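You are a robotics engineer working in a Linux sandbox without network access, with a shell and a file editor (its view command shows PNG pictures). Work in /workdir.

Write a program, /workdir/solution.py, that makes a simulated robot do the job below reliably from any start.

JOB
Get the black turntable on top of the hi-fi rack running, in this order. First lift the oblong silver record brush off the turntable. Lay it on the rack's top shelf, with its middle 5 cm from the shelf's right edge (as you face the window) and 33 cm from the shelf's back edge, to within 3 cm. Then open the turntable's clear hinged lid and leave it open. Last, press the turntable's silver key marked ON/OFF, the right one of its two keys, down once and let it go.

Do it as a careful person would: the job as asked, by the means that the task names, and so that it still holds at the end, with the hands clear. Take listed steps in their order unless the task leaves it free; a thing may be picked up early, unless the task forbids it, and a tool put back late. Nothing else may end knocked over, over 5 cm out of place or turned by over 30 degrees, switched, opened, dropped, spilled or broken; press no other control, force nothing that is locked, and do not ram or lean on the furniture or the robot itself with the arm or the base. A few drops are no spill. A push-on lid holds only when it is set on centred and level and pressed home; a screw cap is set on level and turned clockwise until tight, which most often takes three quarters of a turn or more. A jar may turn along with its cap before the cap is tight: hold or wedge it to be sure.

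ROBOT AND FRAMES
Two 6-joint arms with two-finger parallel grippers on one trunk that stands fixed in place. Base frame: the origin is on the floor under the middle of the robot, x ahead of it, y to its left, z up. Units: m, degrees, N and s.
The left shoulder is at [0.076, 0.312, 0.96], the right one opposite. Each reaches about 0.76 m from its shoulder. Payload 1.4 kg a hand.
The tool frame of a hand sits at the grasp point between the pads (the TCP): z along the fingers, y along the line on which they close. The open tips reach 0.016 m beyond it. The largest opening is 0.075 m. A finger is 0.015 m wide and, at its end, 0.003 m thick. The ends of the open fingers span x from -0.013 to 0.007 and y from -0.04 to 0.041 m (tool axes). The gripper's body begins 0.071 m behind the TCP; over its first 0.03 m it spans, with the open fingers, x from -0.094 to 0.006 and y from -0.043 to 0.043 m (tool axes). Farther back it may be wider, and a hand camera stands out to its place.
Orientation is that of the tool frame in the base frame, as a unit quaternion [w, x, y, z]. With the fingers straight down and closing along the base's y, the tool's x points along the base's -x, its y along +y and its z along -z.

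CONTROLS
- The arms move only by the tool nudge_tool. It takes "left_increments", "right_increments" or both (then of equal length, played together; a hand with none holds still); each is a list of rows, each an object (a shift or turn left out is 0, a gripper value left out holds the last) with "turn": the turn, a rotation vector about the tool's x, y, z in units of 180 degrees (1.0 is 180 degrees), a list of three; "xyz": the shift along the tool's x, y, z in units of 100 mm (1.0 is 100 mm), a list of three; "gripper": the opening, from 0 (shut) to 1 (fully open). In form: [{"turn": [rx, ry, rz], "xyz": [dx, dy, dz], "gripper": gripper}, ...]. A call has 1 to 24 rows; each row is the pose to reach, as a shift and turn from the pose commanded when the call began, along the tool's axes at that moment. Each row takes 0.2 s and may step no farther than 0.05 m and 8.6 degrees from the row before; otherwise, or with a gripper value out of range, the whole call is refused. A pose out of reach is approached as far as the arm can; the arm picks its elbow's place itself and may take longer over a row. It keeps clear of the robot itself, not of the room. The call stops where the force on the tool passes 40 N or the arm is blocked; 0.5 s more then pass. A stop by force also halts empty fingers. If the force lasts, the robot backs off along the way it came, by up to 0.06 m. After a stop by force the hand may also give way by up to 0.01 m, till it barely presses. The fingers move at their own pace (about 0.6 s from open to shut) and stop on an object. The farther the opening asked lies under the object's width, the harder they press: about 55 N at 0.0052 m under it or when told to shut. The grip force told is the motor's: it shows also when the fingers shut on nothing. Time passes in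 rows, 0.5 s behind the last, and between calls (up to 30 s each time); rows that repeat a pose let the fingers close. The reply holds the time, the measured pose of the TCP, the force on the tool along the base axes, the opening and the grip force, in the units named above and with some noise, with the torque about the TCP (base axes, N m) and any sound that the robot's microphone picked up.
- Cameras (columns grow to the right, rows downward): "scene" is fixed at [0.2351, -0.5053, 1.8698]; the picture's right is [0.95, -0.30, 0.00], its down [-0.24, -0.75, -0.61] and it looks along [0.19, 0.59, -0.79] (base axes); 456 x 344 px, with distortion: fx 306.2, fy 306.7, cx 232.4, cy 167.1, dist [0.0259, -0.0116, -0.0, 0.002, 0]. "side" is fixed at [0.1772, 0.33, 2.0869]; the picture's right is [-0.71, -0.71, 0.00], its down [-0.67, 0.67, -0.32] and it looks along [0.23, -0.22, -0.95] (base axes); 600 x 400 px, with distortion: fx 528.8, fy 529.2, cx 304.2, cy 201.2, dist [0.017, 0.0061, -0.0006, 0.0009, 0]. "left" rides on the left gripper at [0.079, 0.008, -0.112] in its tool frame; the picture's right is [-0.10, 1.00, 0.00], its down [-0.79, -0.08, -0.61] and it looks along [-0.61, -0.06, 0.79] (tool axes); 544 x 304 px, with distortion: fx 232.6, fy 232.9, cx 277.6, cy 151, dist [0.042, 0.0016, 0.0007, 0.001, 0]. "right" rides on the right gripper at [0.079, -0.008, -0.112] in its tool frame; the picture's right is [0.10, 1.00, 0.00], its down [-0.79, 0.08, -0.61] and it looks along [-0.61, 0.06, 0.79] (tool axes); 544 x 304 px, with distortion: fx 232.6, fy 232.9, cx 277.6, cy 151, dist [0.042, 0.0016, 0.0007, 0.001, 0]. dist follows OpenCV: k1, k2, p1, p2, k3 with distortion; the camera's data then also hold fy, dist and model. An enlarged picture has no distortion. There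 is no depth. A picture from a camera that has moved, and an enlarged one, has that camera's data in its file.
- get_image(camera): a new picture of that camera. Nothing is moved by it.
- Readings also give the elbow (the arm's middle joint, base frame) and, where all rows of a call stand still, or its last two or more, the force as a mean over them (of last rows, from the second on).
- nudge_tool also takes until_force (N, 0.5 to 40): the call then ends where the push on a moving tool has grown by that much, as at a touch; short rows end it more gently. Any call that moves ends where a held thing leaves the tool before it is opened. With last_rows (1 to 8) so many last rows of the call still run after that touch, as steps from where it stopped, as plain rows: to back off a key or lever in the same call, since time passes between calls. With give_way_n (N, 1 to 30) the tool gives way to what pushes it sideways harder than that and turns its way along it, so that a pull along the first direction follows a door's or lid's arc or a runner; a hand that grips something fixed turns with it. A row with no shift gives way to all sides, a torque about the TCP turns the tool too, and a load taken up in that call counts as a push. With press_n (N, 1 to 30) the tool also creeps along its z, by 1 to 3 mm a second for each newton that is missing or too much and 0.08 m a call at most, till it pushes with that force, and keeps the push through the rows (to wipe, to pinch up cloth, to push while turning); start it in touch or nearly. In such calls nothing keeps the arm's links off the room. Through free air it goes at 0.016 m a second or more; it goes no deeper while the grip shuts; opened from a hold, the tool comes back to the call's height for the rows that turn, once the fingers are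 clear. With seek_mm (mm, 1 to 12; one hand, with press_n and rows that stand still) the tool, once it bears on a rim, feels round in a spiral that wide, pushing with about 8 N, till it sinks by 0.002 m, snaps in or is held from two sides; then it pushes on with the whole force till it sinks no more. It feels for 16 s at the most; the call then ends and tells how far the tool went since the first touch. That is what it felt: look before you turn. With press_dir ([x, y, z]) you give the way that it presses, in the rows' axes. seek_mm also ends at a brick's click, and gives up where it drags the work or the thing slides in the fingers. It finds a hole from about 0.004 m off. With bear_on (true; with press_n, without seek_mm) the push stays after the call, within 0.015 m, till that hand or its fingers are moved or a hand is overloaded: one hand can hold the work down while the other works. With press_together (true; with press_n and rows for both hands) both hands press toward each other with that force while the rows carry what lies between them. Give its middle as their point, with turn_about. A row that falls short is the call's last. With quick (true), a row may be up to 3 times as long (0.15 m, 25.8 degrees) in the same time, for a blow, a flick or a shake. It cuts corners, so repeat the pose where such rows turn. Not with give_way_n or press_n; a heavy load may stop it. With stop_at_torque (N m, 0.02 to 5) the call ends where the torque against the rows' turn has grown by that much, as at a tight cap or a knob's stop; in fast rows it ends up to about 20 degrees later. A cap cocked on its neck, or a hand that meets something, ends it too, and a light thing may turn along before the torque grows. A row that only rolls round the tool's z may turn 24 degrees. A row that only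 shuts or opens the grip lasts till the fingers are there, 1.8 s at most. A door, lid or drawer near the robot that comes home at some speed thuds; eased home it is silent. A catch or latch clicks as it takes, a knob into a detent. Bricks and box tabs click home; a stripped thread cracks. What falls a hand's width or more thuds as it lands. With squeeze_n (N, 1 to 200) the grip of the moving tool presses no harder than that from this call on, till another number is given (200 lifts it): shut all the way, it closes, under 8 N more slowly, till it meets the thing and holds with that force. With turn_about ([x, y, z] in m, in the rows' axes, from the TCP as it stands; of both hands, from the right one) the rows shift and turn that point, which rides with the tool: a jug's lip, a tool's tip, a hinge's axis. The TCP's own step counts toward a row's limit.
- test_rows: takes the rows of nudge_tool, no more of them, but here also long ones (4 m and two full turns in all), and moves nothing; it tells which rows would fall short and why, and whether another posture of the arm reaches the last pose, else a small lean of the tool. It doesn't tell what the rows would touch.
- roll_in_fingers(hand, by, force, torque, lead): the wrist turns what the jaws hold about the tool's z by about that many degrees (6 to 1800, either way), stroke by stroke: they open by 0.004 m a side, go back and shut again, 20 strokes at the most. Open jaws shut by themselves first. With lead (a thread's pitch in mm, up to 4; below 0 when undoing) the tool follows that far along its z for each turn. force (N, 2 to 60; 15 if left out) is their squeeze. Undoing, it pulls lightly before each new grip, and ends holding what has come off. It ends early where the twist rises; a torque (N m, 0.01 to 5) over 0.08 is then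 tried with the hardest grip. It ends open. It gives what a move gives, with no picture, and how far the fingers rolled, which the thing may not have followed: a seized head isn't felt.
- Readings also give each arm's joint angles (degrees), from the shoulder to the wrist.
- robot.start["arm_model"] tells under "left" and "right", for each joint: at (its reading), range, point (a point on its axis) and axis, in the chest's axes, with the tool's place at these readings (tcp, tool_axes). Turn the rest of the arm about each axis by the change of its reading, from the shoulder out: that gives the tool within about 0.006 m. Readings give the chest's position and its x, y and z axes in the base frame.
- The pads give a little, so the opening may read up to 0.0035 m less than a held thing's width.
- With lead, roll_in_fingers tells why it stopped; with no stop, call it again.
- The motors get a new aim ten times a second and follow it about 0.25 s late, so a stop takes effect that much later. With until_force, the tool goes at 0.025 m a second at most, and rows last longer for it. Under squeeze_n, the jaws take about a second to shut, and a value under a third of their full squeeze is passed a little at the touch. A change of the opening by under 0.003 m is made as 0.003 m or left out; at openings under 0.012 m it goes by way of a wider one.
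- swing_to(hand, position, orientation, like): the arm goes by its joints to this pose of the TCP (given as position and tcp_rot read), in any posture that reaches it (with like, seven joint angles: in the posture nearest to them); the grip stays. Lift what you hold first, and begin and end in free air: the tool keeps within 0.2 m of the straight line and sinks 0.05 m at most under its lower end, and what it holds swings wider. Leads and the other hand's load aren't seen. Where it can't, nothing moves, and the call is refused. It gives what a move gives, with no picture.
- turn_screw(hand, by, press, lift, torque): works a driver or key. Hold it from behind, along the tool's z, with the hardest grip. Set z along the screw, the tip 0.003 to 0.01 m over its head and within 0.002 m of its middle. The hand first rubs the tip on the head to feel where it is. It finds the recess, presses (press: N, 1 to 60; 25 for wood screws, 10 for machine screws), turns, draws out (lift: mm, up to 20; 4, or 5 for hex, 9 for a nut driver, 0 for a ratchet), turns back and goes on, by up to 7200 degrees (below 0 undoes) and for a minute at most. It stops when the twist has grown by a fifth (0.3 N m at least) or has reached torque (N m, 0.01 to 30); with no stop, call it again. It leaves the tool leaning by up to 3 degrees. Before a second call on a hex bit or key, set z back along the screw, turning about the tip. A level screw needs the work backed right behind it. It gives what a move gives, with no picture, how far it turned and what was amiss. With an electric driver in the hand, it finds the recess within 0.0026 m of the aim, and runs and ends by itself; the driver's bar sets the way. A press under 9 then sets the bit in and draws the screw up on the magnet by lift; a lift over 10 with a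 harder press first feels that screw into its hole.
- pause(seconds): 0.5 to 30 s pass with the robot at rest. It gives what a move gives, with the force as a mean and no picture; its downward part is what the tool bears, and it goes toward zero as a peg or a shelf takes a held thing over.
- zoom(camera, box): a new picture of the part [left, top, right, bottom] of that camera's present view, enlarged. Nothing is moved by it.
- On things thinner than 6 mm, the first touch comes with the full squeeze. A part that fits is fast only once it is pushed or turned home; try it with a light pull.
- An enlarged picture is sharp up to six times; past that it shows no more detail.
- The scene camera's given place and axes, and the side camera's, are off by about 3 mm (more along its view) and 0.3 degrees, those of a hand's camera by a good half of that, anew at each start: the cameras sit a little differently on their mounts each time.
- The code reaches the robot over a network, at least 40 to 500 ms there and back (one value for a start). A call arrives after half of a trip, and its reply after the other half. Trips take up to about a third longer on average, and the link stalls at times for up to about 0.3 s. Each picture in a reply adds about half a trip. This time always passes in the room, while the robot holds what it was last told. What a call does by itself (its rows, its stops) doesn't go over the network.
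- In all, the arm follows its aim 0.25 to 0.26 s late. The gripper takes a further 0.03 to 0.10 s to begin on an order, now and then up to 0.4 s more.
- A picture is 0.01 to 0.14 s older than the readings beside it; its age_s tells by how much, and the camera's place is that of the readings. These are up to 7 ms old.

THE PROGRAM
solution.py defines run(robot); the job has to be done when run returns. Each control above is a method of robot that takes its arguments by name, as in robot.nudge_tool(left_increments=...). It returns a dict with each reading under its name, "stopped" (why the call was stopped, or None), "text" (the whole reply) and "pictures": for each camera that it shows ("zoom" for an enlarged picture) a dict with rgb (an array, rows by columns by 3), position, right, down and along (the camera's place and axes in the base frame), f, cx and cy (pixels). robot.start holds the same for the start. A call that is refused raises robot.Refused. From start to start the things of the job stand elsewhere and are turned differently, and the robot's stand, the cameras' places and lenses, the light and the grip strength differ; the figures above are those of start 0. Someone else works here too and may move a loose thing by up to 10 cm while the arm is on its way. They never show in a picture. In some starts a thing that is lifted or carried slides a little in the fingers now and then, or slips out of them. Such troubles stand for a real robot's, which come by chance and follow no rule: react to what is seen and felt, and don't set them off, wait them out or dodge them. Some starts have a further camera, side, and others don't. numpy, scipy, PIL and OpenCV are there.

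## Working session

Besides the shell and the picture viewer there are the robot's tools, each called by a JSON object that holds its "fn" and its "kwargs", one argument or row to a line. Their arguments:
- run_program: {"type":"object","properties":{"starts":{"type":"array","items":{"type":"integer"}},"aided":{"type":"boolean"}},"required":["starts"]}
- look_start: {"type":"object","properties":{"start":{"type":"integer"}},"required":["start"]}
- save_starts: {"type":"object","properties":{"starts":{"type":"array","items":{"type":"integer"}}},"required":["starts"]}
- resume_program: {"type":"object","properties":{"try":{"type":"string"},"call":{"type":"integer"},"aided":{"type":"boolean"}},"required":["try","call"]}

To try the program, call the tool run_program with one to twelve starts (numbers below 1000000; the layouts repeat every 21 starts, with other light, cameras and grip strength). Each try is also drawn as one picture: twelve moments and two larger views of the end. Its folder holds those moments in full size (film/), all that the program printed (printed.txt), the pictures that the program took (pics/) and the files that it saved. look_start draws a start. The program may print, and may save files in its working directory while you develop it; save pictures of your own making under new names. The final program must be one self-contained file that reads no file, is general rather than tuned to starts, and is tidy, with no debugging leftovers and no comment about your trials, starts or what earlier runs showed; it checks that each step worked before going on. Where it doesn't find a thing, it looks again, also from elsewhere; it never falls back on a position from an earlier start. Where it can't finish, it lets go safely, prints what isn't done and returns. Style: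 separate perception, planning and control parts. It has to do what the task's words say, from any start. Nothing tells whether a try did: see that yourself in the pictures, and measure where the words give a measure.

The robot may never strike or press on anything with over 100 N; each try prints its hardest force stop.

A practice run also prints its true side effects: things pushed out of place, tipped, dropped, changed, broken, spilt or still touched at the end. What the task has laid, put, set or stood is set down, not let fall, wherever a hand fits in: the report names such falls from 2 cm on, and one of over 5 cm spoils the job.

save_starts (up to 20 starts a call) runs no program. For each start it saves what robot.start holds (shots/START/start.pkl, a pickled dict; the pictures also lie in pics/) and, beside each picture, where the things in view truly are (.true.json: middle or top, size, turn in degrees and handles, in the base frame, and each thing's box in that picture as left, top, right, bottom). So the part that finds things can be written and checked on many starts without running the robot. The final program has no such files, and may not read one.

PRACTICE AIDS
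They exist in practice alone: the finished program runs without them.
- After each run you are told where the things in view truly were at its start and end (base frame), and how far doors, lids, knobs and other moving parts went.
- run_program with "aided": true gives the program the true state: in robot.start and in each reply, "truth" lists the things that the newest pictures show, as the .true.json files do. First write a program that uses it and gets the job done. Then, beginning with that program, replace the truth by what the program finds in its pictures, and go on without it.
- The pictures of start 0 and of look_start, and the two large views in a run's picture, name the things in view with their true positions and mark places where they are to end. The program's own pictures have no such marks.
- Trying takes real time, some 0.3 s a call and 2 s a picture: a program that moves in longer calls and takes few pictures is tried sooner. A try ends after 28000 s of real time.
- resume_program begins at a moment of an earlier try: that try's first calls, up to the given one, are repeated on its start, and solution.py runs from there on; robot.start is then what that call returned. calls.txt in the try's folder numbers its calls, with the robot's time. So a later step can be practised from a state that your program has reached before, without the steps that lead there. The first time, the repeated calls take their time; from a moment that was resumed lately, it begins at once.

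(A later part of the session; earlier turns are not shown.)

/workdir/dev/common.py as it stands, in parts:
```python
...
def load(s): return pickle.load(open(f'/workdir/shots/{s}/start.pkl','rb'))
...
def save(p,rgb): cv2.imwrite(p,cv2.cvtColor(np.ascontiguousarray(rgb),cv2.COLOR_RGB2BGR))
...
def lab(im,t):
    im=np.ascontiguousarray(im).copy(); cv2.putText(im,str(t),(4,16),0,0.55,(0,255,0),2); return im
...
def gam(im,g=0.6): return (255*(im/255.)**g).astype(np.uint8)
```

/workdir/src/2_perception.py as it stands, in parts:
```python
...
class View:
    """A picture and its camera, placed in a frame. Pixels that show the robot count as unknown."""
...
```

```bash
cd /workdir && cat src/4_control.py
```

```text
# --------------------------------------------------------------------------------------------------
# Control
# --------------------------------------------------------------------------------------------------

ON_LID = (LID_X, LID_Y, LID_TOP)  # the two areas in which the brush may lie
ON_SHELF = (SHELF_X, (SHELF_Y[0], PLINTH_Y[0]), SHELF_TOP)
LID_SWEEP = ((LID_X[0], 0.25), LID_Y, (PLINTH_TOP, 1.30))  # the room through which the lid swings


class Blocked(Unfinished):
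    """A move ended before its goal."""


class Arm:
    """Moves one arm. Its joints are springs: the force on the tool follows from how far they lag their aim."""

    def __init__(self, robot, side):
        self.robot, self.side, self.reading = robot, side, robot.start
        self.kinematics = Kinematics(robot.start, side)
        self.aim = self.joints
        self.grip = None  # how the fingers have been shut on the brush

    @property
    def joints(self):
        return np.array(self.reading[self.side + "_joint angles"], float)[JOINTS]

    @property
    def opening(self):
        return self.reading[self.side + "_opening"]

    @property
    def holds_brush(self):
        return self.grip is not None and BRUSH_WIDTH - 0.008 < self.opening < BRUSH_HEIGHT + 0.008

    def place_of(self, tool_point=np.zeros(3), joints=None):
        return moved(self.kinematics.forward(self.joints if joints is None else joints), [tool_point])[0]

    def lag(self):
        return self.place_of() - self.place_of(joints=self.aim)

    def force(self, tool_point):
        """The force with which a point of the tool pushes."""
        weights = np.array([1, 1, 1, 4, 6, 6.0])
        torques = STIFFNESS * np.radians(self.aim - self.joints)
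        jacobian = self.kinematics.jacobian(self.joints, tool_point)
        return np.linalg.lstsq(jacobian.T * weights[:, None], torques * weights, rcond=None)[0]

    def follow(self, route, step=0.03, opening=None, **options):
        """Pass through the route's joint angles, in rows no longer than the step."""
        way = [self.aim]
        for goal in self.kinematics.limited(route):
            poses = self.kinematics.forward(np.linspace(way[-1], goal, 9))
            shifts, turns = relative(poses[:-1], poses[1:])
            rows = 8 * max(np.linalg.norm(shifts, axis=1).max() / step, np.linalg.norm(turns, axis=1).max() / 6)
            way.extend(np.linspace(way[-1], goal, int(rows) + 2)[1:])
        gripper = {} if opening is None else {"gripper": opening / WIDEST}
        for first in range(1, len(way), 24):
            part = np.array(way[first:first + 24])
            shifts, turns = relative(self.kinematics.forward(self.aim), self.kinematics.forward(part))
            rows = [{"xyz": (shift * 10).tolist(), "turn": (angle / 180).tolist(), **gripper}
                    for shift, angle in zip(shifts, turns)]
            self.reading = self.robot.nudge_tool(**{self.side + "_increments": rows}, **options)
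            self.aim = part[-1]
            reason = self.reading["stopped"] or next((key for key in self.reading if "out of reach" in key), None)
            if reason:
                self.aim = self.joints
                raise Blocked(f"the {self.side} arm stopped: {reason}")

    def move(self, route, **options):
        """Follow a route through free air and check that the hand has arrived."""
        self.follow(route, **options)
        if np.linalg.norm(self.lag()) > 0.025:
            self.relax()
            raise Blocked(f"the {self.side} hand was held up on its way")

    def push(self, joints, tool_point, force, step):
        """Go to the joint angles while pushing with a force: aim so much farther as the springs give."""
        torques = self.kinematics.jacobian(joints, tool_point).T @ force
        self.follow([joints + np.degrees(torques / STIFFNESS)], step)

    def relax(self):
        self.follow([self.joints], 0.01)

    def take(self, grip):
        self.grip = grip
        self.follow([self.aim] * 2, opening=0, squeeze_n=30)

    def release(self, opening):
        self.follow([self.aim] * 2, opening=opening)
        self.grip = None


def relative(origins, poses):
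    """The shifts and rotation vectors (degrees) that lead from poses to others, in the first ones' axes."""
    steps = np.linalg.inv(origins) @ poses
    return steps[:, :3, 3], Rotation.from_matrix(steps[:, :3, :3]).as_rotvec(degrees=True)


class Eyes:
    """Takes pictures and hands them on as views in the deck frame."""

    def __init__(self, robot, arms):
        self.robot, self.arms = robot, arms
        self.overviews = {name: picture for name, picture in robot.start["pictures"].items() if name not in SIDES}
        self.frames = {name: np.eye(4) for name in self.overviews}  # the deck frame as each camera sees it
        self.frame = np.eye(4)

    def robot_balls(self):
        balls = [arm.kinematics.balls(arm.joints, arm.opening) for arm in self.arms.values()]
        return np.vstack([centres for centres, _ in balls]), np.concatenate([radii for _, radii in balls])

    def places(self):
        return [View(self.overviews[name], frame).eye for name, frame in self.frames.items()]

    def overview(self, name):
        self.overviews[name] = self.robot.get_image(camera=name)["pictures"][name]
        return View(self.overviews[name], self.frames[name], self.robot_balls())

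    def close_up(self, name, xs, ys, zs):
        """A fixed camera's enlarged view of a part of the room."""
        frame = self.frames[name]
        box = View(self.overviews[name], frame).zoom_box(grid(xs, ys, zs))
        return View(self.robot.zoom(camera=name, box=box)["pictures"]["zoom"], frame, self.robot_balls())

    def close_ups(self, xs, ys, zs):
        return [self.close_up(name, xs, ys, zs) for name in self.frames]

    def from_hand(self, side):
        return View(self.robot.get_image(camera=side)["pictures"][side], self.frame)


def around(middle, half):
    return middle - half, middle + half


class Job:
    def __init__(self, robot):
        self.robot = robot
        self.arms = {side: Arm(robot, side) for side in SIDES}
        self.eyes = Eyes(robot, self.arms)
        self.goal = self.brush = self.shut_views = None
        self.lid_angle = 0.0
        self.resting = set()
        self.misses = []  # places at which a hand has not found the brush

    @property
    def models(self):
        return {side: arm.kinematics for side, arm in self.arms.items()}

    # ---- getting about

    def obstacles(self):
        return furniture() + [solid_lid(self.lid_angle)] + ([brush_box(self.brush)] if self.brush else [])

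    def travel(self, arm, joints, opening=None, boxes=None):
        self.resting.discard(arm.side)
        width = max(arm.opening, opening or 0)
        arm.move(plan_route(arm.kinematics, arm.aim, joints, width, boxes or self.obstacles()), opening=opening)

    def rest(self, sides=SIDES, rank=0):
        for side in sides:
            if rank or side not in self.resting:
                arm = self.arms[side]
                self.travel(arm, plan_rest(arm.kinematics, self.eyes.places(), self.obstacles(), rank))
                self.resting.add(side)

    def employ(self, side):
        """The arm of that side, once the other is out of its way."""
        self.rest([other for other in SIDES if other != side])
        return self.arms[side]

    # ---- finding the turntable and the shelf

    def survey(self):
        for attempt in range(4):
            found = {name: find_deck(self.eyes.overview(name)) for name in self.eyes.frames}
            found = {name: params for name, (params, quality) in found.items() if quality > 0.9}
            if found:
                break
            for arm in self.arms.values():
                arm.move([np.r_[arm.aim[0], -20, 110, 60, 90, 0]] + [[-30.0 * attempt, -20, 110, 60, 90, 0]])
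        else:
            raise Unfinished("the turntable was not found")
        self.adopt({name: flat_pose(x, y, 0, yaw) for name, (x, y, yaw) in found.items()})
        self.rest()
        frames = {}
        for name, frame in self.eyes.frames.items():
            view = self.eyes.close_up(name, PLINTH_X, PLINTH_Y, (PLINTH_TOP, LID_TOP))
            (x, y, yaw), _ = refine_deck(view, (0, 0, 0))
            frames[name] = frame @ flat_pose(x, y, 0, yaw)
        self.adopt(frames)
        for attempt in range(1, 4):
            back, right, quality = find_shelf(self.eyes.close_ups(SHELF_X, SHELF_Y, [SHELF_TOP]))
            if quality > 0.3:
                self.goal = Place(back - GOAL_FROM_BACK, right + GOAL_FROM_RIGHT, SHELF_TOP, 0)
                return
            self.rest(rank=attempt)
        raise Unfinished("the shelf's edges were not found")

    def adopt(self, frames):
        """Work in the mean of the deck frames that the cameras have found."""
        weights = [View(self.eyes.overviews[name], frame).axes[2, 2] ** 4 for name, frame in frames.items()]
        mean = np.average(list(frames.values()), 0, weights)
        frame = flat_pose(mean[0, 3], mean[1, 3], 0, np.degrees(np.arctan2(mean[1, 0], mean[0, 0])))
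        for arm in self.arms.values():
            arm.kinematics = arm.kinematics.seen_from(np.linalg.inv(self.eyes.frame) @ frame)
        self.eyes.frames, self.eyes.frame = frames, frame

    # ---- the brush

    def look_near(self, place, half):
        """The brush near a place, or None."""
        views = self.eyes.close_ups(around(place.x, half + 0.07), around(place.y, half + 0.07), [place.z + 0.02])
        xs, ys, support = ON_LID if place.z > PLINTH_TOP else ON_SHELF
        found, quality = find_brush(views, np.clip(around(place.x, half), *xs), np.clip(around(place.y, half), *ys), support)
        return found if quality > 0.42 else None

    def look_for_brush(self):
        """Search the shut lid and the shelf beside it. Places that have proved empty come last."""
        for attempt in range(4):
            self.rest(rank=attempt)
            views = self.eyes.close_ups(PLINTH_X, (SHELF_Y[0], LID_Y[1]), (SHELF_TOP, LID_TOP))
            areas = [ON_SHELF] if self.lid_angle else [ON_LID, ON_SHELF]
            found = [self.look_near(find_brush(views, *area)[0], 0.03) for area in areas]
            if any(found):
                return min(filter(None, found), key=self.misses_at)
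        raise Unfinished("the brush was not found")

    def misses_at(self, place):
        return sum(miss.z == place.z and apart(miss, place) < 0.015 for miss in self.misses)

    def brush_offset(self, arm):
        """How far off its supposed place the hand's camera sees the brush, or None."""
        yaw = heading(arm.kinematics.forward(arm.joints))
        facing = self.brush._replace(yaw=yaw + wrapped(self.brush.yaw - yaw, 180))
        offset, quality = find_brush_end(self.eyes.from_hand(arm.side), facing)
        return offset if quality > 0.7 else None

    def lay_brush_aside(self):
        found = self.brush
        for _ in range(12):
            self.brush = found or self.look_for_brush()
            if self.brush.z == SHELF_TOP and apart(self.brush, self.goal) < 0.65 * GOAL_TOLERANCE:
                return
            try:
                found = self.shift_brush()
            except Blocked as trouble:
                print(trouble)
                self.let_go()
                found = None
        raise Unfinished("the brush could not be laid in its place")

    def keep_brush_in_place(self):
        self.rest()
        seen = self.look_near(self.brush, 0.03) or self.look_near(self.brush, 0.12)
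        if seen and apart(seen, self.goal) > 0.8 * GOAL_TOLERANCE:
            self.brush = seen
            self.lay_brush_aside()

    def shift_brush(self):
        """Take the brush toward the goal. Gives its new place, or None if it has to be searched for."""
        target = self.goal._replace(x=self.goal.x - 0.007, y=self.goal.y - 0.005)  # the hand yields as it touches down
        transfer = plan_transfer(self.models, self.brush, target, self.lid_angle)
        arm = self.employ(transfer.side)
        self.travel(arm, carry_route(arm.kinematics, transfer)[0], opening_at(self.brush))
        offset = self.brush_offset(arm)
        if offset is not None:
            transfer = corrected(transfer, offset)
        is_there = offset is not None or self.misses_at(self.brush)  # or the fixed cameras have seen it there twice
        if not (is_there and self.take_brush(arm, transfer)):
            self.misses.append(self.brush)
            return None
        if not self.carry_brush(arm, transfer):
            return None
        stands = self.brush_offset(arm) is not None
        self.rest()
        return self.look_near(self.brush, 0.04) or (self.brush if stands else None)

    def take_brush(self, arm, transfer):
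        take, grip = transfer.take, transfer.grip
        hover = carry_route(arm.kinematics, transfer)[0]
        low = arm.kinematics.inverse(hand_pose(grip_point(take, grip), take.yaw, grip.pitch))[0]
        arm.follow([hover, hover, low], 0.012)
        if arm.lag()[2] < 0.018:
            arm.take(grip)
            if arm.holds_brush:
                return True
            arm.release(opening_at(take))
        arm.move([hover], step=0.015)
        return False

    def carry_brush(self, arm, transfer):
        """Lift the brush, carry it and set it down: where it was, if it has slid. Gives False if it was lost."""
        route = carry_route(arm.kinematics, transfer)
        before = self.eyes.from_hand(arm.side)
        try:
            arm.move(route[:1], step=0.015)
            if brush_slid(before, self.eyes.from_hand(arm.side), transfer.take):
                print("the brush has slid in the fingers")
            elif arm.holds_brush:
                arm.move(route[1:], step=0.02)
        except Blocked as trouble:
            print(trouble)
            nearest = np.abs(route - arm.joints).max(1).argmin()
            arm.move(route[nearest::-1], step=0.02)
        held = arm.holds_brush
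        self.let_go()
        return held

    def let_go(self):
        for arm in self.arms.values():
            if arm.holds_brush:
                self.set_down(arm)
            arm.grip = None

    def set_down(self, arm):
        """Lower the brush till it stands, which shows in the hand no longer sinking; let go and rise."""
        hover, grip = arm.aim, arm.grip
        self.brush = place = place_below(arm.kinematics.forward(hover), grip)
        point, level = grip_point(place, grip), arm.place_of()[2]
        for height in np.arange(min(arm.place_of(joints=hover)[2], level) - point[2] - 0.004, -0.04, -0.006):
            try:
                arm.follow([reach(arm.kinematics, point + [0, 0, height], place.yaw, grip.pitch)[0]], 0.004)
            except Blocked:
                break
            before, level = level, arm.place_of()[2]
            if before - level < 0.002 and arm.lag()[2] > 0.012 + 0.4 * np.clip(level - point[2], 0, 0.03):
                break
        arm.relax()
        arm.release(0.052)
        arm.move([hover], step=0.015)

    # ---- the lid

    def open_lid(self):
        self.rest()
        self.shut_views = self.eyes.close_ups(*LID_SWEEP)
        for attempt in range(8):
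            try:
                if self.lid_angle < 13:
                    self.rub_lid_up(18 + 4 * min(attempt, 3))
                else:
                    stroke = plan_lift(self.models, self.lid_angle)
                    if stroke is None:
                        break
                    self.lift_lid(stroke)
            except Blocked as trouble:
                print(trouble)
            self.lid_angle = self.look_at_lid()
            if self.lid_angle > LID_STOP - 6:
                break
        if self.lid_angle < 0.8 * LID_STOP:
            raise Unfinished("the lid would not open fully")

    def look_at_lid(self):
        self.rest()
        angle, clearness = find_lid(self.eyes.close_ups(*LID_SWEEP), self.shut_views)
        return angle if clearness > 1.8 else 0.0

    def bear_on_lid(self, arm, stroke, angle, effort, pressure=0.0):
        """Aim at an angle of the lid, with an effort along the arc and a pressure toward the hinge."""
        now, outward = stroke_angle(arm.kinematics, stroke, arm.joints)
        inward, onward = arc_directions(stroke, now)
        joints, _ = stroke_joints(arm.kinematics, stroke, angle, outward if pressure else 0.0)
        arm.push(joints, stroke.tool_point, effort * onward + pressure * inward, 0.015)
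        return stroke_angle(arm.kinematics, stroke, arm.joints)

    def rub_lid_up(self, pressure):
        stroke = plan_rub(self.models)
        arm, start = self.employ(stroke.side), self.lid_angle
        self.travel(arm, stroke_joints(arm.kinematics, stroke, start, 0.025)[0], 0)
        arm.follow([stroke_joints(arm.kinematics, stroke, start, 0.008)[0]], 0.006)
        try:
            wall, effort = np.inf, 0.0
            for _ in range(8):
                before, (angle, wall) = wall, self.bear_on_lid(arm, stroke, start, 0, pressure)
                if before - wall < 0.001 and arm.force(FINGERTIP)[0] > 0.6 * pressure:
                    break
            for _ in range(30):
                target = angle + 2
                angle, outward = self.bear_on_lid(arm, stroke, target, effort, pressure)
                if angle > stroke.last or outward < min(wall - 0.012, -0.015):
                    break
                effort = np.clip(effort + 0.4 * (target - angle), 0, 0.7 * pressure)
        finally:
            self.lid_angle = max(stroke_angle(arm.kinematics, stroke, arm.joints)[0], 0)
            arm.relax()
            arm.follow([stroke_joints(arm.kinematics, stroke, self.lid_angle, 0.035)[0]], 0.012)

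    def lift_lid(self, stroke):
        arm = self.employ(stroke.side)
        under = stroke_joints(arm.kinematics, stroke, stroke.first - 5)[0]
        self.travel(arm, withdrawn(arm.kinematics, under, self.lid_angle), 0)
        arm.move(straight(arm.kinematics, arm.aim, under), step=0.02)
        try:
            angle, effort = stroke.first - 4, 0.0
            for _ in range(40):
                before, target = angle, min(angle + 4, stroke.last)
                angle, _ = self.bear_on_lid(arm, stroke, target, effort)
                resistance = arm.force(stroke.tool_point) @ arc_directions(stroke, angle)[1]
                at_stop = angle < before + 0.5 and resistance > (12 if angle > LID_STOP - 8 else 25)
                if angle > stroke.last - 1.5 or at_stop:
                    break
                effort = np.clip(effort + 0.4 * (target - angle), 0, 20)
        finally:
            self.lid_angle = max(stroke_angle(arm.kinematics, stroke, arm.joints)[0], self.lid_angle)
            arm.relax()
            under = stroke_joints(arm.kinematics, stroke, min(self.lid_angle, stroke.last) - 5)[0]
            arm.follow([under] + straight(arm.kinematics, under, withdrawn(arm.kinematics, under, self.lid_angle)), 0.02)

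    # ---- the key

    def platter_turns(self):
        """True or False, or None where no camera shows the label well."""
        label = (around(0, 0.09), around(0, 0.09), [RECORD_TOP])
        for name in self.eyes.frames:
            views = [self.eyes.close_up(name, *label) for _ in range(3)]
            verdicts = [label_turned(first, second) for first, second in zip(views, views[1:])]
            if None not in verdicts:
                return any(verdicts)
        return None

    def switch_on(self):
        for attempt in range(3):
            clicked = False
            try:
                clicked = self.press_key()
            except Blocked as trouble:
                print(trouble)
            self.rest()
            turning = self.platter_turns()
            if turning or (clicked and turning is None):
                return
            if turning is None:
                raise Unfinished("it cannot be seen whether the turntable runs")
        raise Unfinished("the turntable did not start")

    def press_key(self):
        boxes = furniture() + lid_boxes(self.lid_angle) + [brush_box(self.brush)]
        side, yaw, pitch = plan_press(self.models, boxes)
        arm = self.employ(side)

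        def over(place, height):
            return arm.kinematics.inverse(hand_pose(place + [0, 0, height], yaw, pitch, FINGERTIP))[0]

        hover, key = over(START_KEY, 0.06), START_KEY
        self.travel(arm, hover, 0)
        for height in (0.04, 0.02):
            arm.move([over(key, height)], step=0.01)
            key, quality = find_start_key(self.eyes.from_hand(side))
            if quality < 0.5:
                arm.move([hover])
                raise Blocked("the hand's camera did not find the ON/OFF key")
        offset = np.zeros(3)
        for height in (0.012, 0.006):
            arm.follow([over(key - offset, height)], 0.004)
            offset += 0.7 * (arm.place_of(FINGERTIP) - key) * [1, 1, 0]
        clicked = False
        try:
            for force in np.arange(3, 31, 3):
                arm.push(over(key - offset, -0.004), FINGERTIP, [0, 0, -force], 0.003)
                if clicked:
                    break
                clicked = "click" in str(arm.reading.get("heard"))
        finally:
            arm.follow([over(key, 0.02), hover], 0.015)
        return clicked

    def give_up(self):
        try:
            self.let_go()
            self.rest()
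        except (Unfinished, self.robot.Refused) as trouble:
            print(f"The arms stay where they are: {trouble}.")


def run(robot):
    job = Job(robot)
    steps = [("find the turntable", job.survey),
             ("lay the brush on the shelf", job.lay_brush_aside),
             ("open the lid", job.open_lid),
             ("check the brush", job.keep_brush_in_place),
             ("press the ON/OFF key", job.switch_on),
             ("check the brush at the end", job.keep_brush_in_place)]
    for done, (_, step) in enumerate(steps):
        try:
            step()
        except (Unfinished, robot.Refused) as trouble:
            print(f"Stopped: {trouble}. Not done: {', '.join(name for name, _ in steps[done:])}.")
            job.give_up()
            return
    print("Done: the brush lies on the shelf, the lid is open and the turntable runs.")
```

```bash
cd /workdir && cat dev/aid.py && sed -i "s/elif 'SEE brush' in l:/elif 'SEE brush [' in l:/" dev/sum.py && python dev/sum.py '017*'
```

```text
# ===== development logging (not part of the final program) =====
import pickle, time, traceback
_LOG=[]; _STATE={'truth':{},'n':0,'job':None,'t':0}
def _truth(r):
    for t in r.get('truth',[]) or []: _STATE['truth'][t['name']]=t
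def _M():
    l=_STATE['truth'].get('turntable lid')
    if l is None: return None
    a=np.array(l['axis']); a=a/np.linalg.norm(a); u=np.array([a[1],-a[0],0])
    M=np.eye(4); M[:3,0]=u; M[:3,1]=a; M[:2,3]=(np.array(l['pivot'])-0.182*u+0.05*a)[:2]; return M
def _tr():
    M=_M()
    if M is None: return None
    T=_STATE['truth']; b=T.get('carbon record brush'); y0=np.degrees(np.arctan2(M[1,0],M[0,0]))
    return dict(M=M,brush=np.r_[moved(np.linalg.inv(M),[b['centre']])[0],wrapped(b['yaw']-y0,180),b['tilt']] if b else None,lid=T['turntable lid']['now'],key=T.get('black turntable start key',{}).get('now'))
_out=open('trace.txt','w')
def _p(*a): print('%3d %5.1f'%(_STATE['n'],_STATE['t']),*a,file=_out,flush=True)
def _f(x,k=1000): return '['+' '.join('%.0f'%(v*k) for v in x)+']'
def _ts():
    t=_tr()
    return '' if not t or t['brush'] is None else ' | b'+_f(t['brush'][:3])+_f(t['brush'][3:],1)+' lid %.1f'%t['lid']
class _Proxy:
    def __init__(s,r): s._r=r; s.start=r.start; s.Refused=r.Refused; _truth(r.start)
    def __getattr__(s,n):
        f=getattr(s._r,n)
        def g(**k):
            _STATE['n']+=1; r=f(**k); _truth(r); _STATE['t']=r.get('time_s',_STATE['t']); return r
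        return g
def _wrap_perception(name):
    f=globals()[name]
    def g(*a):
        r=f(*a)
        def pack(v):
            if isinstance(v,View): return ('view',)+v.made
            if isinstance(v,list): return [pack(x) for x in v]
            return tuple(v) if isinstance(v,tuple) else v
        _LOG.append((name,_STATE['n'],[pack(x) for x in a],repr(r),_tr()))
        with np.printoptions(precision=3,suppress=True,legacy='1.25'):
            if name=='find_brush': _p('  SEE brush',_f(r[0][:3]),'%.0f q%.2f'%(r[0].yaw,r[1]),_ts())
            elif name=='find_brush_end': _p('  SEE',name,_f(r[0]).replace(' ',','),'q%.2f'%r[1],_ts())
            else: _p('  SEE',name,r,_ts())
        return r
    globals()[name]=g
_vi=View.__init__
def _vinit(s,picture,frame,robot_balls=((),())):
    _vi(s,picture,frame,robot_balls); s.made=(picture,frame,robot_balls)
View.__init__=_vinit
for _n in [n for n in list(globals()) if n.startswith('find_') or n in('label_turned','brush_slid','brush_stays')]: _wrap_perception(_n)
_fh=Eyes.from_hand
def _from_hand(s,side,*a):
    v=_fh(s,side,*a); arm=s.arms[side]; _LOG.append(('hand',_STATE['n'],[('view',)+v.made,arm.kinematics.forward(arm.joints),arm.opening,_STATE['job'].brush and tuple(_STATE['job'].brush)],'',_tr())); return v
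Eyes.from_hand=_from_hand
_fo=Arm.follow
def _follow(s,route,*a,**k):
    try: _fo(s,route,*a,**k)
    finally:
        r=s.reading; T=s.kinematics.forward(s.joints)
        extra={a:b for a,b in r.items() if not any(w in a for w in ('left_','right_','chest','truth','pictures','text','stopped','time_s','joints allow'))}
        _p(s.side[0],traceback.extract_stack()[-2].name[:6],_f(T[:3,3]),'p%.0f'%np.degrees(np.arccos(-T[2,2])),'lag',_f(s.lag()),'F',_f(s.force(FINGERTIP),1),_f(r[s.side+'_wrist_force'],1),'op%.0f'%(s.opening*1000),_ts(),r['stopped'] or '',extra or '')
Arm.follow=_follow
def _wrap_plan(name):
    f=globals()[name]
    def g(*a):
        r=f(*a)
        with np.printoptions(precision=3,suppress=True,legacy='1.25'):
            import re; _p('PLAN',re.sub(r'(\.\d{3})\d+',r'\1',repr(r)))
        return r
    globals()[name]=g
for _n in('plan_transfer','plan_rub','plan_lift','plan_press'): _wrap_plan(_n)
_ji=Job.__init__
def _jinit(s,robot):
    _ji(s,robot); _STATE['job']=s
    if NO_SIDE(robot):
        s.eyes.frames.pop('side',None); _p('NO SIDE')
Job.__init__=_jinit
_run=run
def run(robot):
    try: _run(_Proxy(robot))
    finally:
        j=_STATE['job']; M=_M()
        if M is not None:
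            E=np.linalg.inv(M)@j.eyes.frame; _p('deck error',_f(E[:2,3]),'%.2f'%np.degrees(np.arctan2(E[1,0],E[0,0])),'goal',j.goal and _f(j.goal[:2]),_ts())
        pickle.dump(_LOG,open('log.pkl','wb'))
== 017_start10
   c6 see[-82 -181 1044]0 q0.75 b[-82 -180 1062][0 0] c7 see[-81 -181 1044]-1 q0.77 b[-82 -180 1062][0 0] c8 see[-140 -398 886]2 q0.42 b[-82 -180 1062][0 0] T(r p55 a0.032 h0.024 y15 >-0.118,-0.350,0.886,25) e[-7,7,5]q0.99 e[2,-1,0]q0.92 e[2,-1,0]q0.91  e[5,2,2]q0.91 c32 see[-101 -350 886]30 q0.82 b[-103 -347 904][28 0] lid(20p 23.0 q4.8 t22.7) lid(13p 61.5 q4.7 t61.3) lid(3p 71.5 q5.3 t71.5) c91 see[-101 -349 886]30 q0.81 b[-103 -347 904][28 0] key1.20 key1.09 click T T c108 see[-101 -349 886]29 q0.81 b[-103 -347 904][28 0] END deck error [12 -4] 0.12 goal [-111 -345]  | b[-103 -347 904][28 0] lid 71.5
== 017_start108
   c6 see[-130 -262 1044]0 q0.70 b[-131 -264 1062][0 0] c7 see[-131 -262 1044]-0 q0.73 b[-131 -264 1062][0 0] c8 see[-34 -340 886]-0 q0.68 b[-131 -264 1062][0 0] T(r p47 a0.02 h0.024 y-0 >-0.119,-0.346,0.886,25) e[0,-5,4]q0.92 e[2,-2,-1]q0.84 e[2,-2,-1]q0.88  e[6,2,6]q0.81 c31 see[-114 -343 886]22 q0.69 b[-112 -345 904][23 0] lid(20p 22.0 q2.5 t22.1) lid(14p 61.5 q3.6 t61.7) lid(5p 72.5 q3.6 t72.9) c93 see[-112 -343 886]22 q0.73 b[-112 -345 904][23 0] key1.27 key1.26 click T T c110 see[-112 -343 886]22 q0.73 b[-112 -345 904][23 0] END deck error [1 3] -0.25 goal [-112 -341]  | b[-112 -345 904][23 0] lid 73.0
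== 017_start11
   c6 see[-28 -255 1044]-1 q0.65 b[-29 -256 1062][0 0] c7 see[-30 -256 1044]-2 q0.66 b[-29 -256 1062][0 0] c8 see[-140 -338 886]-8 q0.34 b[-29 -256 1062][0 0] T(l p47 a0.032 h0.024 y-1 >-0.119,-0.349,0.886,15) e[6,-4,5]q0.83 e[3,-5,-1]q0.79 e[4,-5,-1]q0.85  e[2,-5,6]q0.86 c32 see[-117 -349 886]16 q0.66 b[-116 -348 904][18 0] lid(21p 20.5 q3.5 t20.6) lid(14p 60.0 q3.3 t60.1) lid(6p 73.0 q3.3 t73.2) c98 see[-114 -349 886]18 q0.66 b[-116 -348 904][18 0] key1.25 key1.27 click T T c115 see[-114 -349 886]17 q0.66 b[-116 -348 904][18 0] END deck error [-4 3] 0.38 goal [-112 -344]  | b[-116 -348 904][18 0] lid 73.2
== 017_start12
   c6 see[-56 -130 1044]0 q0.64 b[-57 -128 1062][0 0] c7 see[-58 -130 1044]0 q0.72 b[-57 -128 1062][0 0] T(l p47 a0.032 h0.024 y0 >-0.121,-0.350,0.886,15) e[1,-2,3]q0.90 
   !!c15 l move [-90 -133 111stopped in row 3 (left hand): the held thing left the tool; the commanded pose is now the measured one
 c19 see[-55 -127 1044]-2 q0.66 b[-55 -126 1062][-2 0] c20 see[-53 -128 1044]-0 q0.72 b[-55 -126 1062][-2 0] T(l p47 a0.032 h0.024 y-0 >-0.121,-0.350,0.886,15) e[-2,-1,3]q0.91 e[1,0,-2]q0.78 e[3,-0,-2]q0.84  e[0,-4,3]q0.88 c46 see[-121 -338 886]-1 q0.39 b[-120 -351 904][14 0] lid(18p 18.5 q5.6 t18.7) lid(15p 61.5 q5.0 t61.8) lid(5p 74.0 q6.1 t73.7) c109 see[-120 -338 886]-4 q0.37 b[-120 -351 904][14 0] c110 see[-29 -340 886]-2 q0.37 b[-120 -351 904][14 0] key1.25 key1.24 click T T c127 see[-117 -338 886]-4 q0.36 b[-120 -351 904][14 0] c128 see[-29 -341 886]-3 q0.36 b[-120 -351 904][14 0] END deck error [4 4] -0.00 goal [-114 -345]  | b[-120 -351 904][14 0] lid 73.7
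== 017_start29
   c6 see[-116 -96 1044]0 q0.64 b[-114 -96 1062][0 0] c7 see[-116 -100 1044]1 q0.49 b[-114 -96 1062][0 0] T(r p51 a0.01 h0.024 y17 >-0.120,-0.348,0.886,25) e[3,0,-1]q0.86 e[-2,-1,0]q0.88 e[-1,0,0]q0.88  e[0,4,1]q0.72 c34 see[-113 -336 886]25 q0.76 b[-113 -336 904][26 0] lid(17p 20.0 q2.0 t18.4) lid(15p 61.0 q2.8 t62.7) lid(6p 72.0 q3.4 t73.6) c97 see[-113 -336 886]26 q0.72 b[-113 -336 904][26 0] key1.21 key1.20 click T T c112 see[-113 -335 886]26 q0.72 b[-113 -336 904][26 0] END deck error [7 4] -0.25 goal [-113 -343]  | b[-113 -336 904][26 0] lid 73.6
== 017_start37
   c6 see[-125 -107 1044]-2 q0.55 b[-126 -102 1062][0 0] c7 see[-122 -108 1044]-6 q0.43 b[-126 -102 1062][0 0] c8 see[63 -354 886]-1 q0.36 b[-126 -102 1062][0 0] T(r p47 a0.01 h0.024 y18 >-0.118,-0.349,0.886,25) e[-2,-6,5]q0.73 e[6,1,-3]q0.91 e[7,1,-2]q0.89  e[10,8,5]q0.68 c33 see[-108 -340 886]26 q0.67 b[-112 -340 904][26 0] lid(18p 18.0 q3.0 t19.1) lid(15p 63.5 q1.9 t61.6) lid(6p 72.5 q3.1 t73.2) c97 see[-109 -340 886]25 q0.66 b[-112 -340 904][26 0] key1.23 key1.26 click T T c112 see[-108 -340 886]26 q0.66 b[-112 -340 904][26 0] END deck error [-4 0] -0.37 goal [-111 -344]  | b[-112 -340 904][26 0] lid 73.2
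```

```bash
cd /workdir && cat dev/env.py dev/show.py dev/t_all.py dev/t_plan.py; ls runs/017_start12 runs/017_start12/pics | head -70
```

```text
import glob,sys,time,pickle,json,os
from common import load,truth,deck_T,pic_file,save,lab,gam
from common import grid as mosaic
exec(''.join(open(f).read() for f in sorted(glob.glob('/workdir/src/[1-4]_*.py'))))
np.set_printoptions(precision=3,suppress=True,linewidth=170)
def draw(view,pts,col=(0,255,0),im=None):
    im=np.ascontiguousarray(view.picture['rgb']).copy() if im is None else im
    for p in view.pixels(np.asarray(pts).reshape(-1,3)):
        if np.abs(p).max()<5000: cv2.circle(im,(int(round(p[0])),int(round(p[1]))),1,col,-1)
    return im
import sys,glob,cv2
sys.path.insert(0,'/workdir/dev')
from common import *
d=sys.argv[1]; pat=sys.argv[2] if len(sys.argv)>2 else ''; n=int(sys.argv[3]) if len(sys.argv)>3 else 3
import re
fs=[f for f in sorted(glob.glob(f'/workdir/runs/{d}/pics/*.png')) if re.search(pat,os.path.basename(f))]
print([os.path.basename(f) for f in fs])
save('/workdir/v/show.png',grid([lab(cv2.imread(f)[:,:,::-1],os.path.basename(f)[:-4]) for f in fs],n))
from env import *
def balls(S,frame):
    b=[Kinematics(S,k).seen_from(frame).balls(np.array(S[k+'_joint angles'])[JOINTS],0.075) for k in SIDES]
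    return np.vstack([x[0] for x in b]),np.r_[b[0][1],b[1][1]]
rows=[]
for s in sorted(int(x) for x in os.listdir('/workdir/shots')):
    if s<int(sys.argv[1]): continue
    S=load(s); T=truth(s); M=deck_T(T); b=T['carbon record brush']; bc=moved(np.linalg.inv(M),[b['centre']])[0]
    out=''
    for c in('scene','side'):
        if c not in S['pictures']: continue
        v=View(S['pictures'][c],np.eye(4),balls(S,np.eye(4))); p,q=find_deck(v)
        F=flat_pose(p[0],p[1],0,p[2]); E=np.linalg.inv(M)@F
        v=View(S['pictures'][c],F,balls(S,F))
        bk,rt,sq=find_shelf([v])
        B,bq=find_brush([v],LID_X,LID_Y,LID_TOP)
        r=[E[0,3]*1e3,E[1,3]*1e3,np.degrees(np.arctan2(E[1,0],E[0,0])),q,(bk-SHELF_X[1])*1e3,(rt-SHELF_Y[0])*1e3,sq,(B.x-bc[0])*1e3,(B.y-bc[1])*1e3,B.yaw,bq]
        rows.append(r); out+=' | '+(str(v.eye.round(2)) if c=='scene' else '')+' %.0f %.0f %.1f q%.1f sh %.0f %.0f q%.1f br %.0f %.0f %.0f q%.2f'%tuple(r)
    print('%6d'%s,out)
rows=np.array(rows); print(rows.mean(0),rows.std(0))
from env import *
def arms_of(s):
    S=load(s); M=deck_T(truth(s)); return {k:Kinematics(S,k).seen_from(M) for k in SIDES},S,M
def fmt(A,B,goal):
    try:
        T=plan_transfer(A,B,goal); r=carry_route(A[T.side],T)
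        return ' | %s p%2d a%2d h%2d s%3d>%s%3d'%(T.side[0],T.grip.pitch,T.grip.along*1000,T.grip.height*1000,T.take.yaw-B.yaw,'G' if T.put.z<0.9 else 'R',T.put.yaw)
    except Unfinished as e: return ' | %-23s'%str(e)[-20:]
if __name__=='__main__':
  goal=Place(-0.116,-0.35,SHELF_TOP,0)
  for s in (0,2,8):
    A,S,M=arms_of(s); print('== start',s); a=18
    while True:
        st=plan_lift(A,a)
        if st is None: break
        print(st); a=st.last-1
    for x in (0.09,0.05,0.01,-0.04,-0.1,-0.16):
        t=time.time(); print('%5.2f'%x,''.join(fmt(A,Place(x,y,LID_TOP,0),goal) for y in (0.02,-0.05,-0.12,-0.19,-0.26)),round(time.time()-t,1))
    print('shelf',''.join(fmt(A,Place(x,y,SHELF_TOP,a),goal) for x,y,a in[(-0.09,-0.34,10),(-0.14,-0.37,-10),(-0.12,-0.32,0),(-0.05,-0.36,30),(-0.2,-0.35,60)]))
runs/017_start12:
calls.txt
film
film.png
log.pkl
pics
printed.txt
solution.py
trace.txt

runs/017_start12/pics:
000_left.json
000_left.png
000_right.json
000_right.png
000_scene.json
000_scene.png
000_side.json
000_side.png
001_scene.json
001_scene.png
005_zoom.json
005_zoom.png
006_zoom.json
006_zoom.png
007_zoom.json
007_zoom.png
008_zoom.json
008_zoom.png
009_zoom.json
009_zoom.png
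013_left.json
013_left.png
017_left.json
017_left.png
023_zoom.json
023_zoom.png
024_zoom.json
024_zoom.png
025_zoom.json
025_zoom.png
029_left.json
029_left.png
033_left.json
033_left.png
035_left.json
035_left.png
052_left.json
052_left.png
057_zoom.json
057_zoom.png
058_zoom.json
058_zoom.png
089_zoom.json
089_zoom.png
115_zoom.json
115_zoom.png
131_zoom.json
131_zoom.png
132_zoom.json
132_zoom.png
133_zoom.json
133_zoom.png
138_left.json
138_left.png
140_left.json
140_left.png
149_zoom.json
149_zoom.png
150_zoom.json
```

```bash
cd /workdir && python dev/show.py 017_start12 '001_scene|057_zoom|058_zoom|132_zoom' 2
```

```text
['001_scene.png', '057_zoom.png', '058_zoom.png', '132_zoom.png']
```

View /workdir/v/show.png

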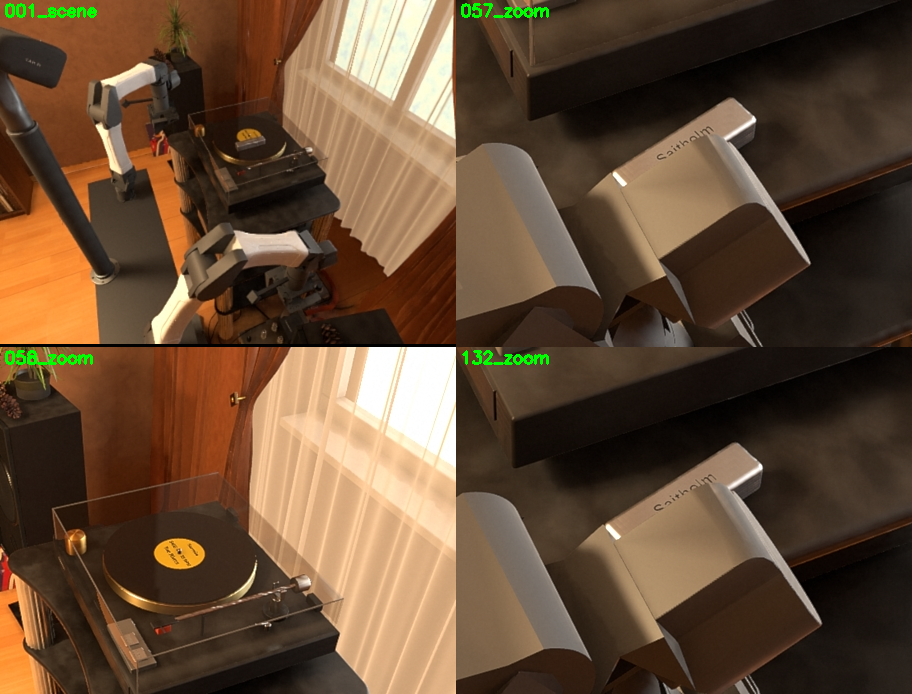

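```bash
cd /workdir/dev && cat > t_mask.py <<'EOF'
from env import *
L=pickle.load(open('/workdir/runs/%s/log.pkl'%sys.argv[1],'rb'))
ims=[]
for e in L:
    if e[0]=='find_brush' and e[1] in map(int,sys.argv[2:]):
        for v in e[2][0]:
            V=View(*v[1:]); im=gam(V.picture['rgb']).copy() if True else V.picture['rgb'].copy()
            m=np.isnan(V.channels[0]); im[m]=(im[m]*0.6+np.array([0,0,100])).astype(np.uint8)
            ims.append(lab(im,'%d %s'%(e[1],e[3][-30:])))
save('/workdir/v/show.png',mosaic(ims,2))
EOF
python t_mask.py 017_start12 6 46; cat common.py | head -50
```

```text
import pickle, json, glob, os, numpy as np, cv2
def load(s): return pickle.load(open(f'/workdir/shots/{s}/start.pkl','rb'))
def truth(s):
    T={}
    for f in sorted(glob.glob(f'/workdir/shots/{s}/pics/*.true.json')):
        for t in json.load(open(f))['things']:
            T.setdefault(t['name'],t)
    return T
def save(p,rgb): cv2.imwrite(p,cv2.cvtColor(np.ascontiguousarray(rgb),cv2.COLOR_RGB2BGR))
def grid(ims,n):
    h=max(i.shape[0] for i in ims); w=max(i.shape[1] for i in ims)
    out=np.zeros((h*((len(ims)+n-1)//n),w*n,3),np.uint8)
    for k,i in enumerate(ims):
        if i.ndim==2: i=np.dstack([i]*3)
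        out[k//n*h:k//n*h+i.shape[0],k%n*w:k%n*w+i.shape[1]]=i
    return out
def lab(im,t):
    im=np.ascontiguousarray(im).copy(); cv2.putText(im,str(t),(4,16),0,0.55,(0,255,0),2); return im
def pic_file(f):
    p=json.load(open(f[:-4]+'.json')); p={k:(np.array(v) if isinstance(v,list) else v) for k,v in p.items()}
    p['rgb']=cv2.imread(f)[:,:,::-1].copy(); return p
def deck_T(T):
    l=T['turntable lid']; a=np.array(l['axis']); a=a/np.linalg.norm(a); u=np.array([a[1],-a[0],0])
    M=np.eye(4); M[:3,0]=u; M[:3,1]=a; M[:2,3]=(np.array(l['pivot'])-0.182*u+0.05*a)[:2]; return M
def project(p,P):
    d=np.asarray(P)-p['position']; z=d@p['along']; x=d@p['right']/z; y=d@p['down']/z
    if 'dist' in p:
        k1,k2,p1,p2,k3=p['dist']; r=x*x+y*y; g=1+k1*r+k2*r*r+k3*r**3
        x,y=x*g+2*p1*x*y+p2*(r+2*x*x),y*g+p1*(r+2*y*y)+2*p2*x*y
    return np.stack([p['cx']+p['f']*x,p['cy']+p.get('fy',p['f'])*y],-1)
def rectify(p,M,z,u0,u1,v0,v1,res):
    U,V=np.meshgrid(np.arange(u1,u0,-res),np.arange(v1,v0,-res),indexing='ij')
    P=np.stack([U,V,np.full_like(U,z)],-1)@M[:3,:3].T+M[:3,3]
    q=project(p,P).astype(np.float32)
    return cv2.remap(p['rgb'],q[...,0],q[...,1],cv2.INTER_LINEAR)
def ticks(im,u0,u1,v0,v1,res,step=0.05):
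    im=im.copy()
    for u in np.arange(np.ceil(u0/step)*step,u1,step):
        r=int(round((u1-u)/res)); cv2.line(im,(0,r),(12,r),(0,255,0),1); cv2.putText(im,'%.0f'%(u*1000),(14,r+4),0,0.4,(0,255,0),1)
        for v in np.arange(np.ceil(v0/step)*step,v1,step): im[min(r,im.shape[0]-1),min(int(round((v1-v)/res)),im.shape[1]-1)]=(0,255,0)
    for v in np.arange(np.ceil(v0/step)*step,v1,step):
        c=int(round((v1-v)/res)); cv2.line(im,(c,0),(c,10),(0,255,0),1); cv2.putText(im,'%.0f'%(v*1000),(c-12,22),0,0.4,(0,255,0),1)
    return im
def gam(im,g=0.6): return (255*(im/255.)**g).astype(np.uint8)
```

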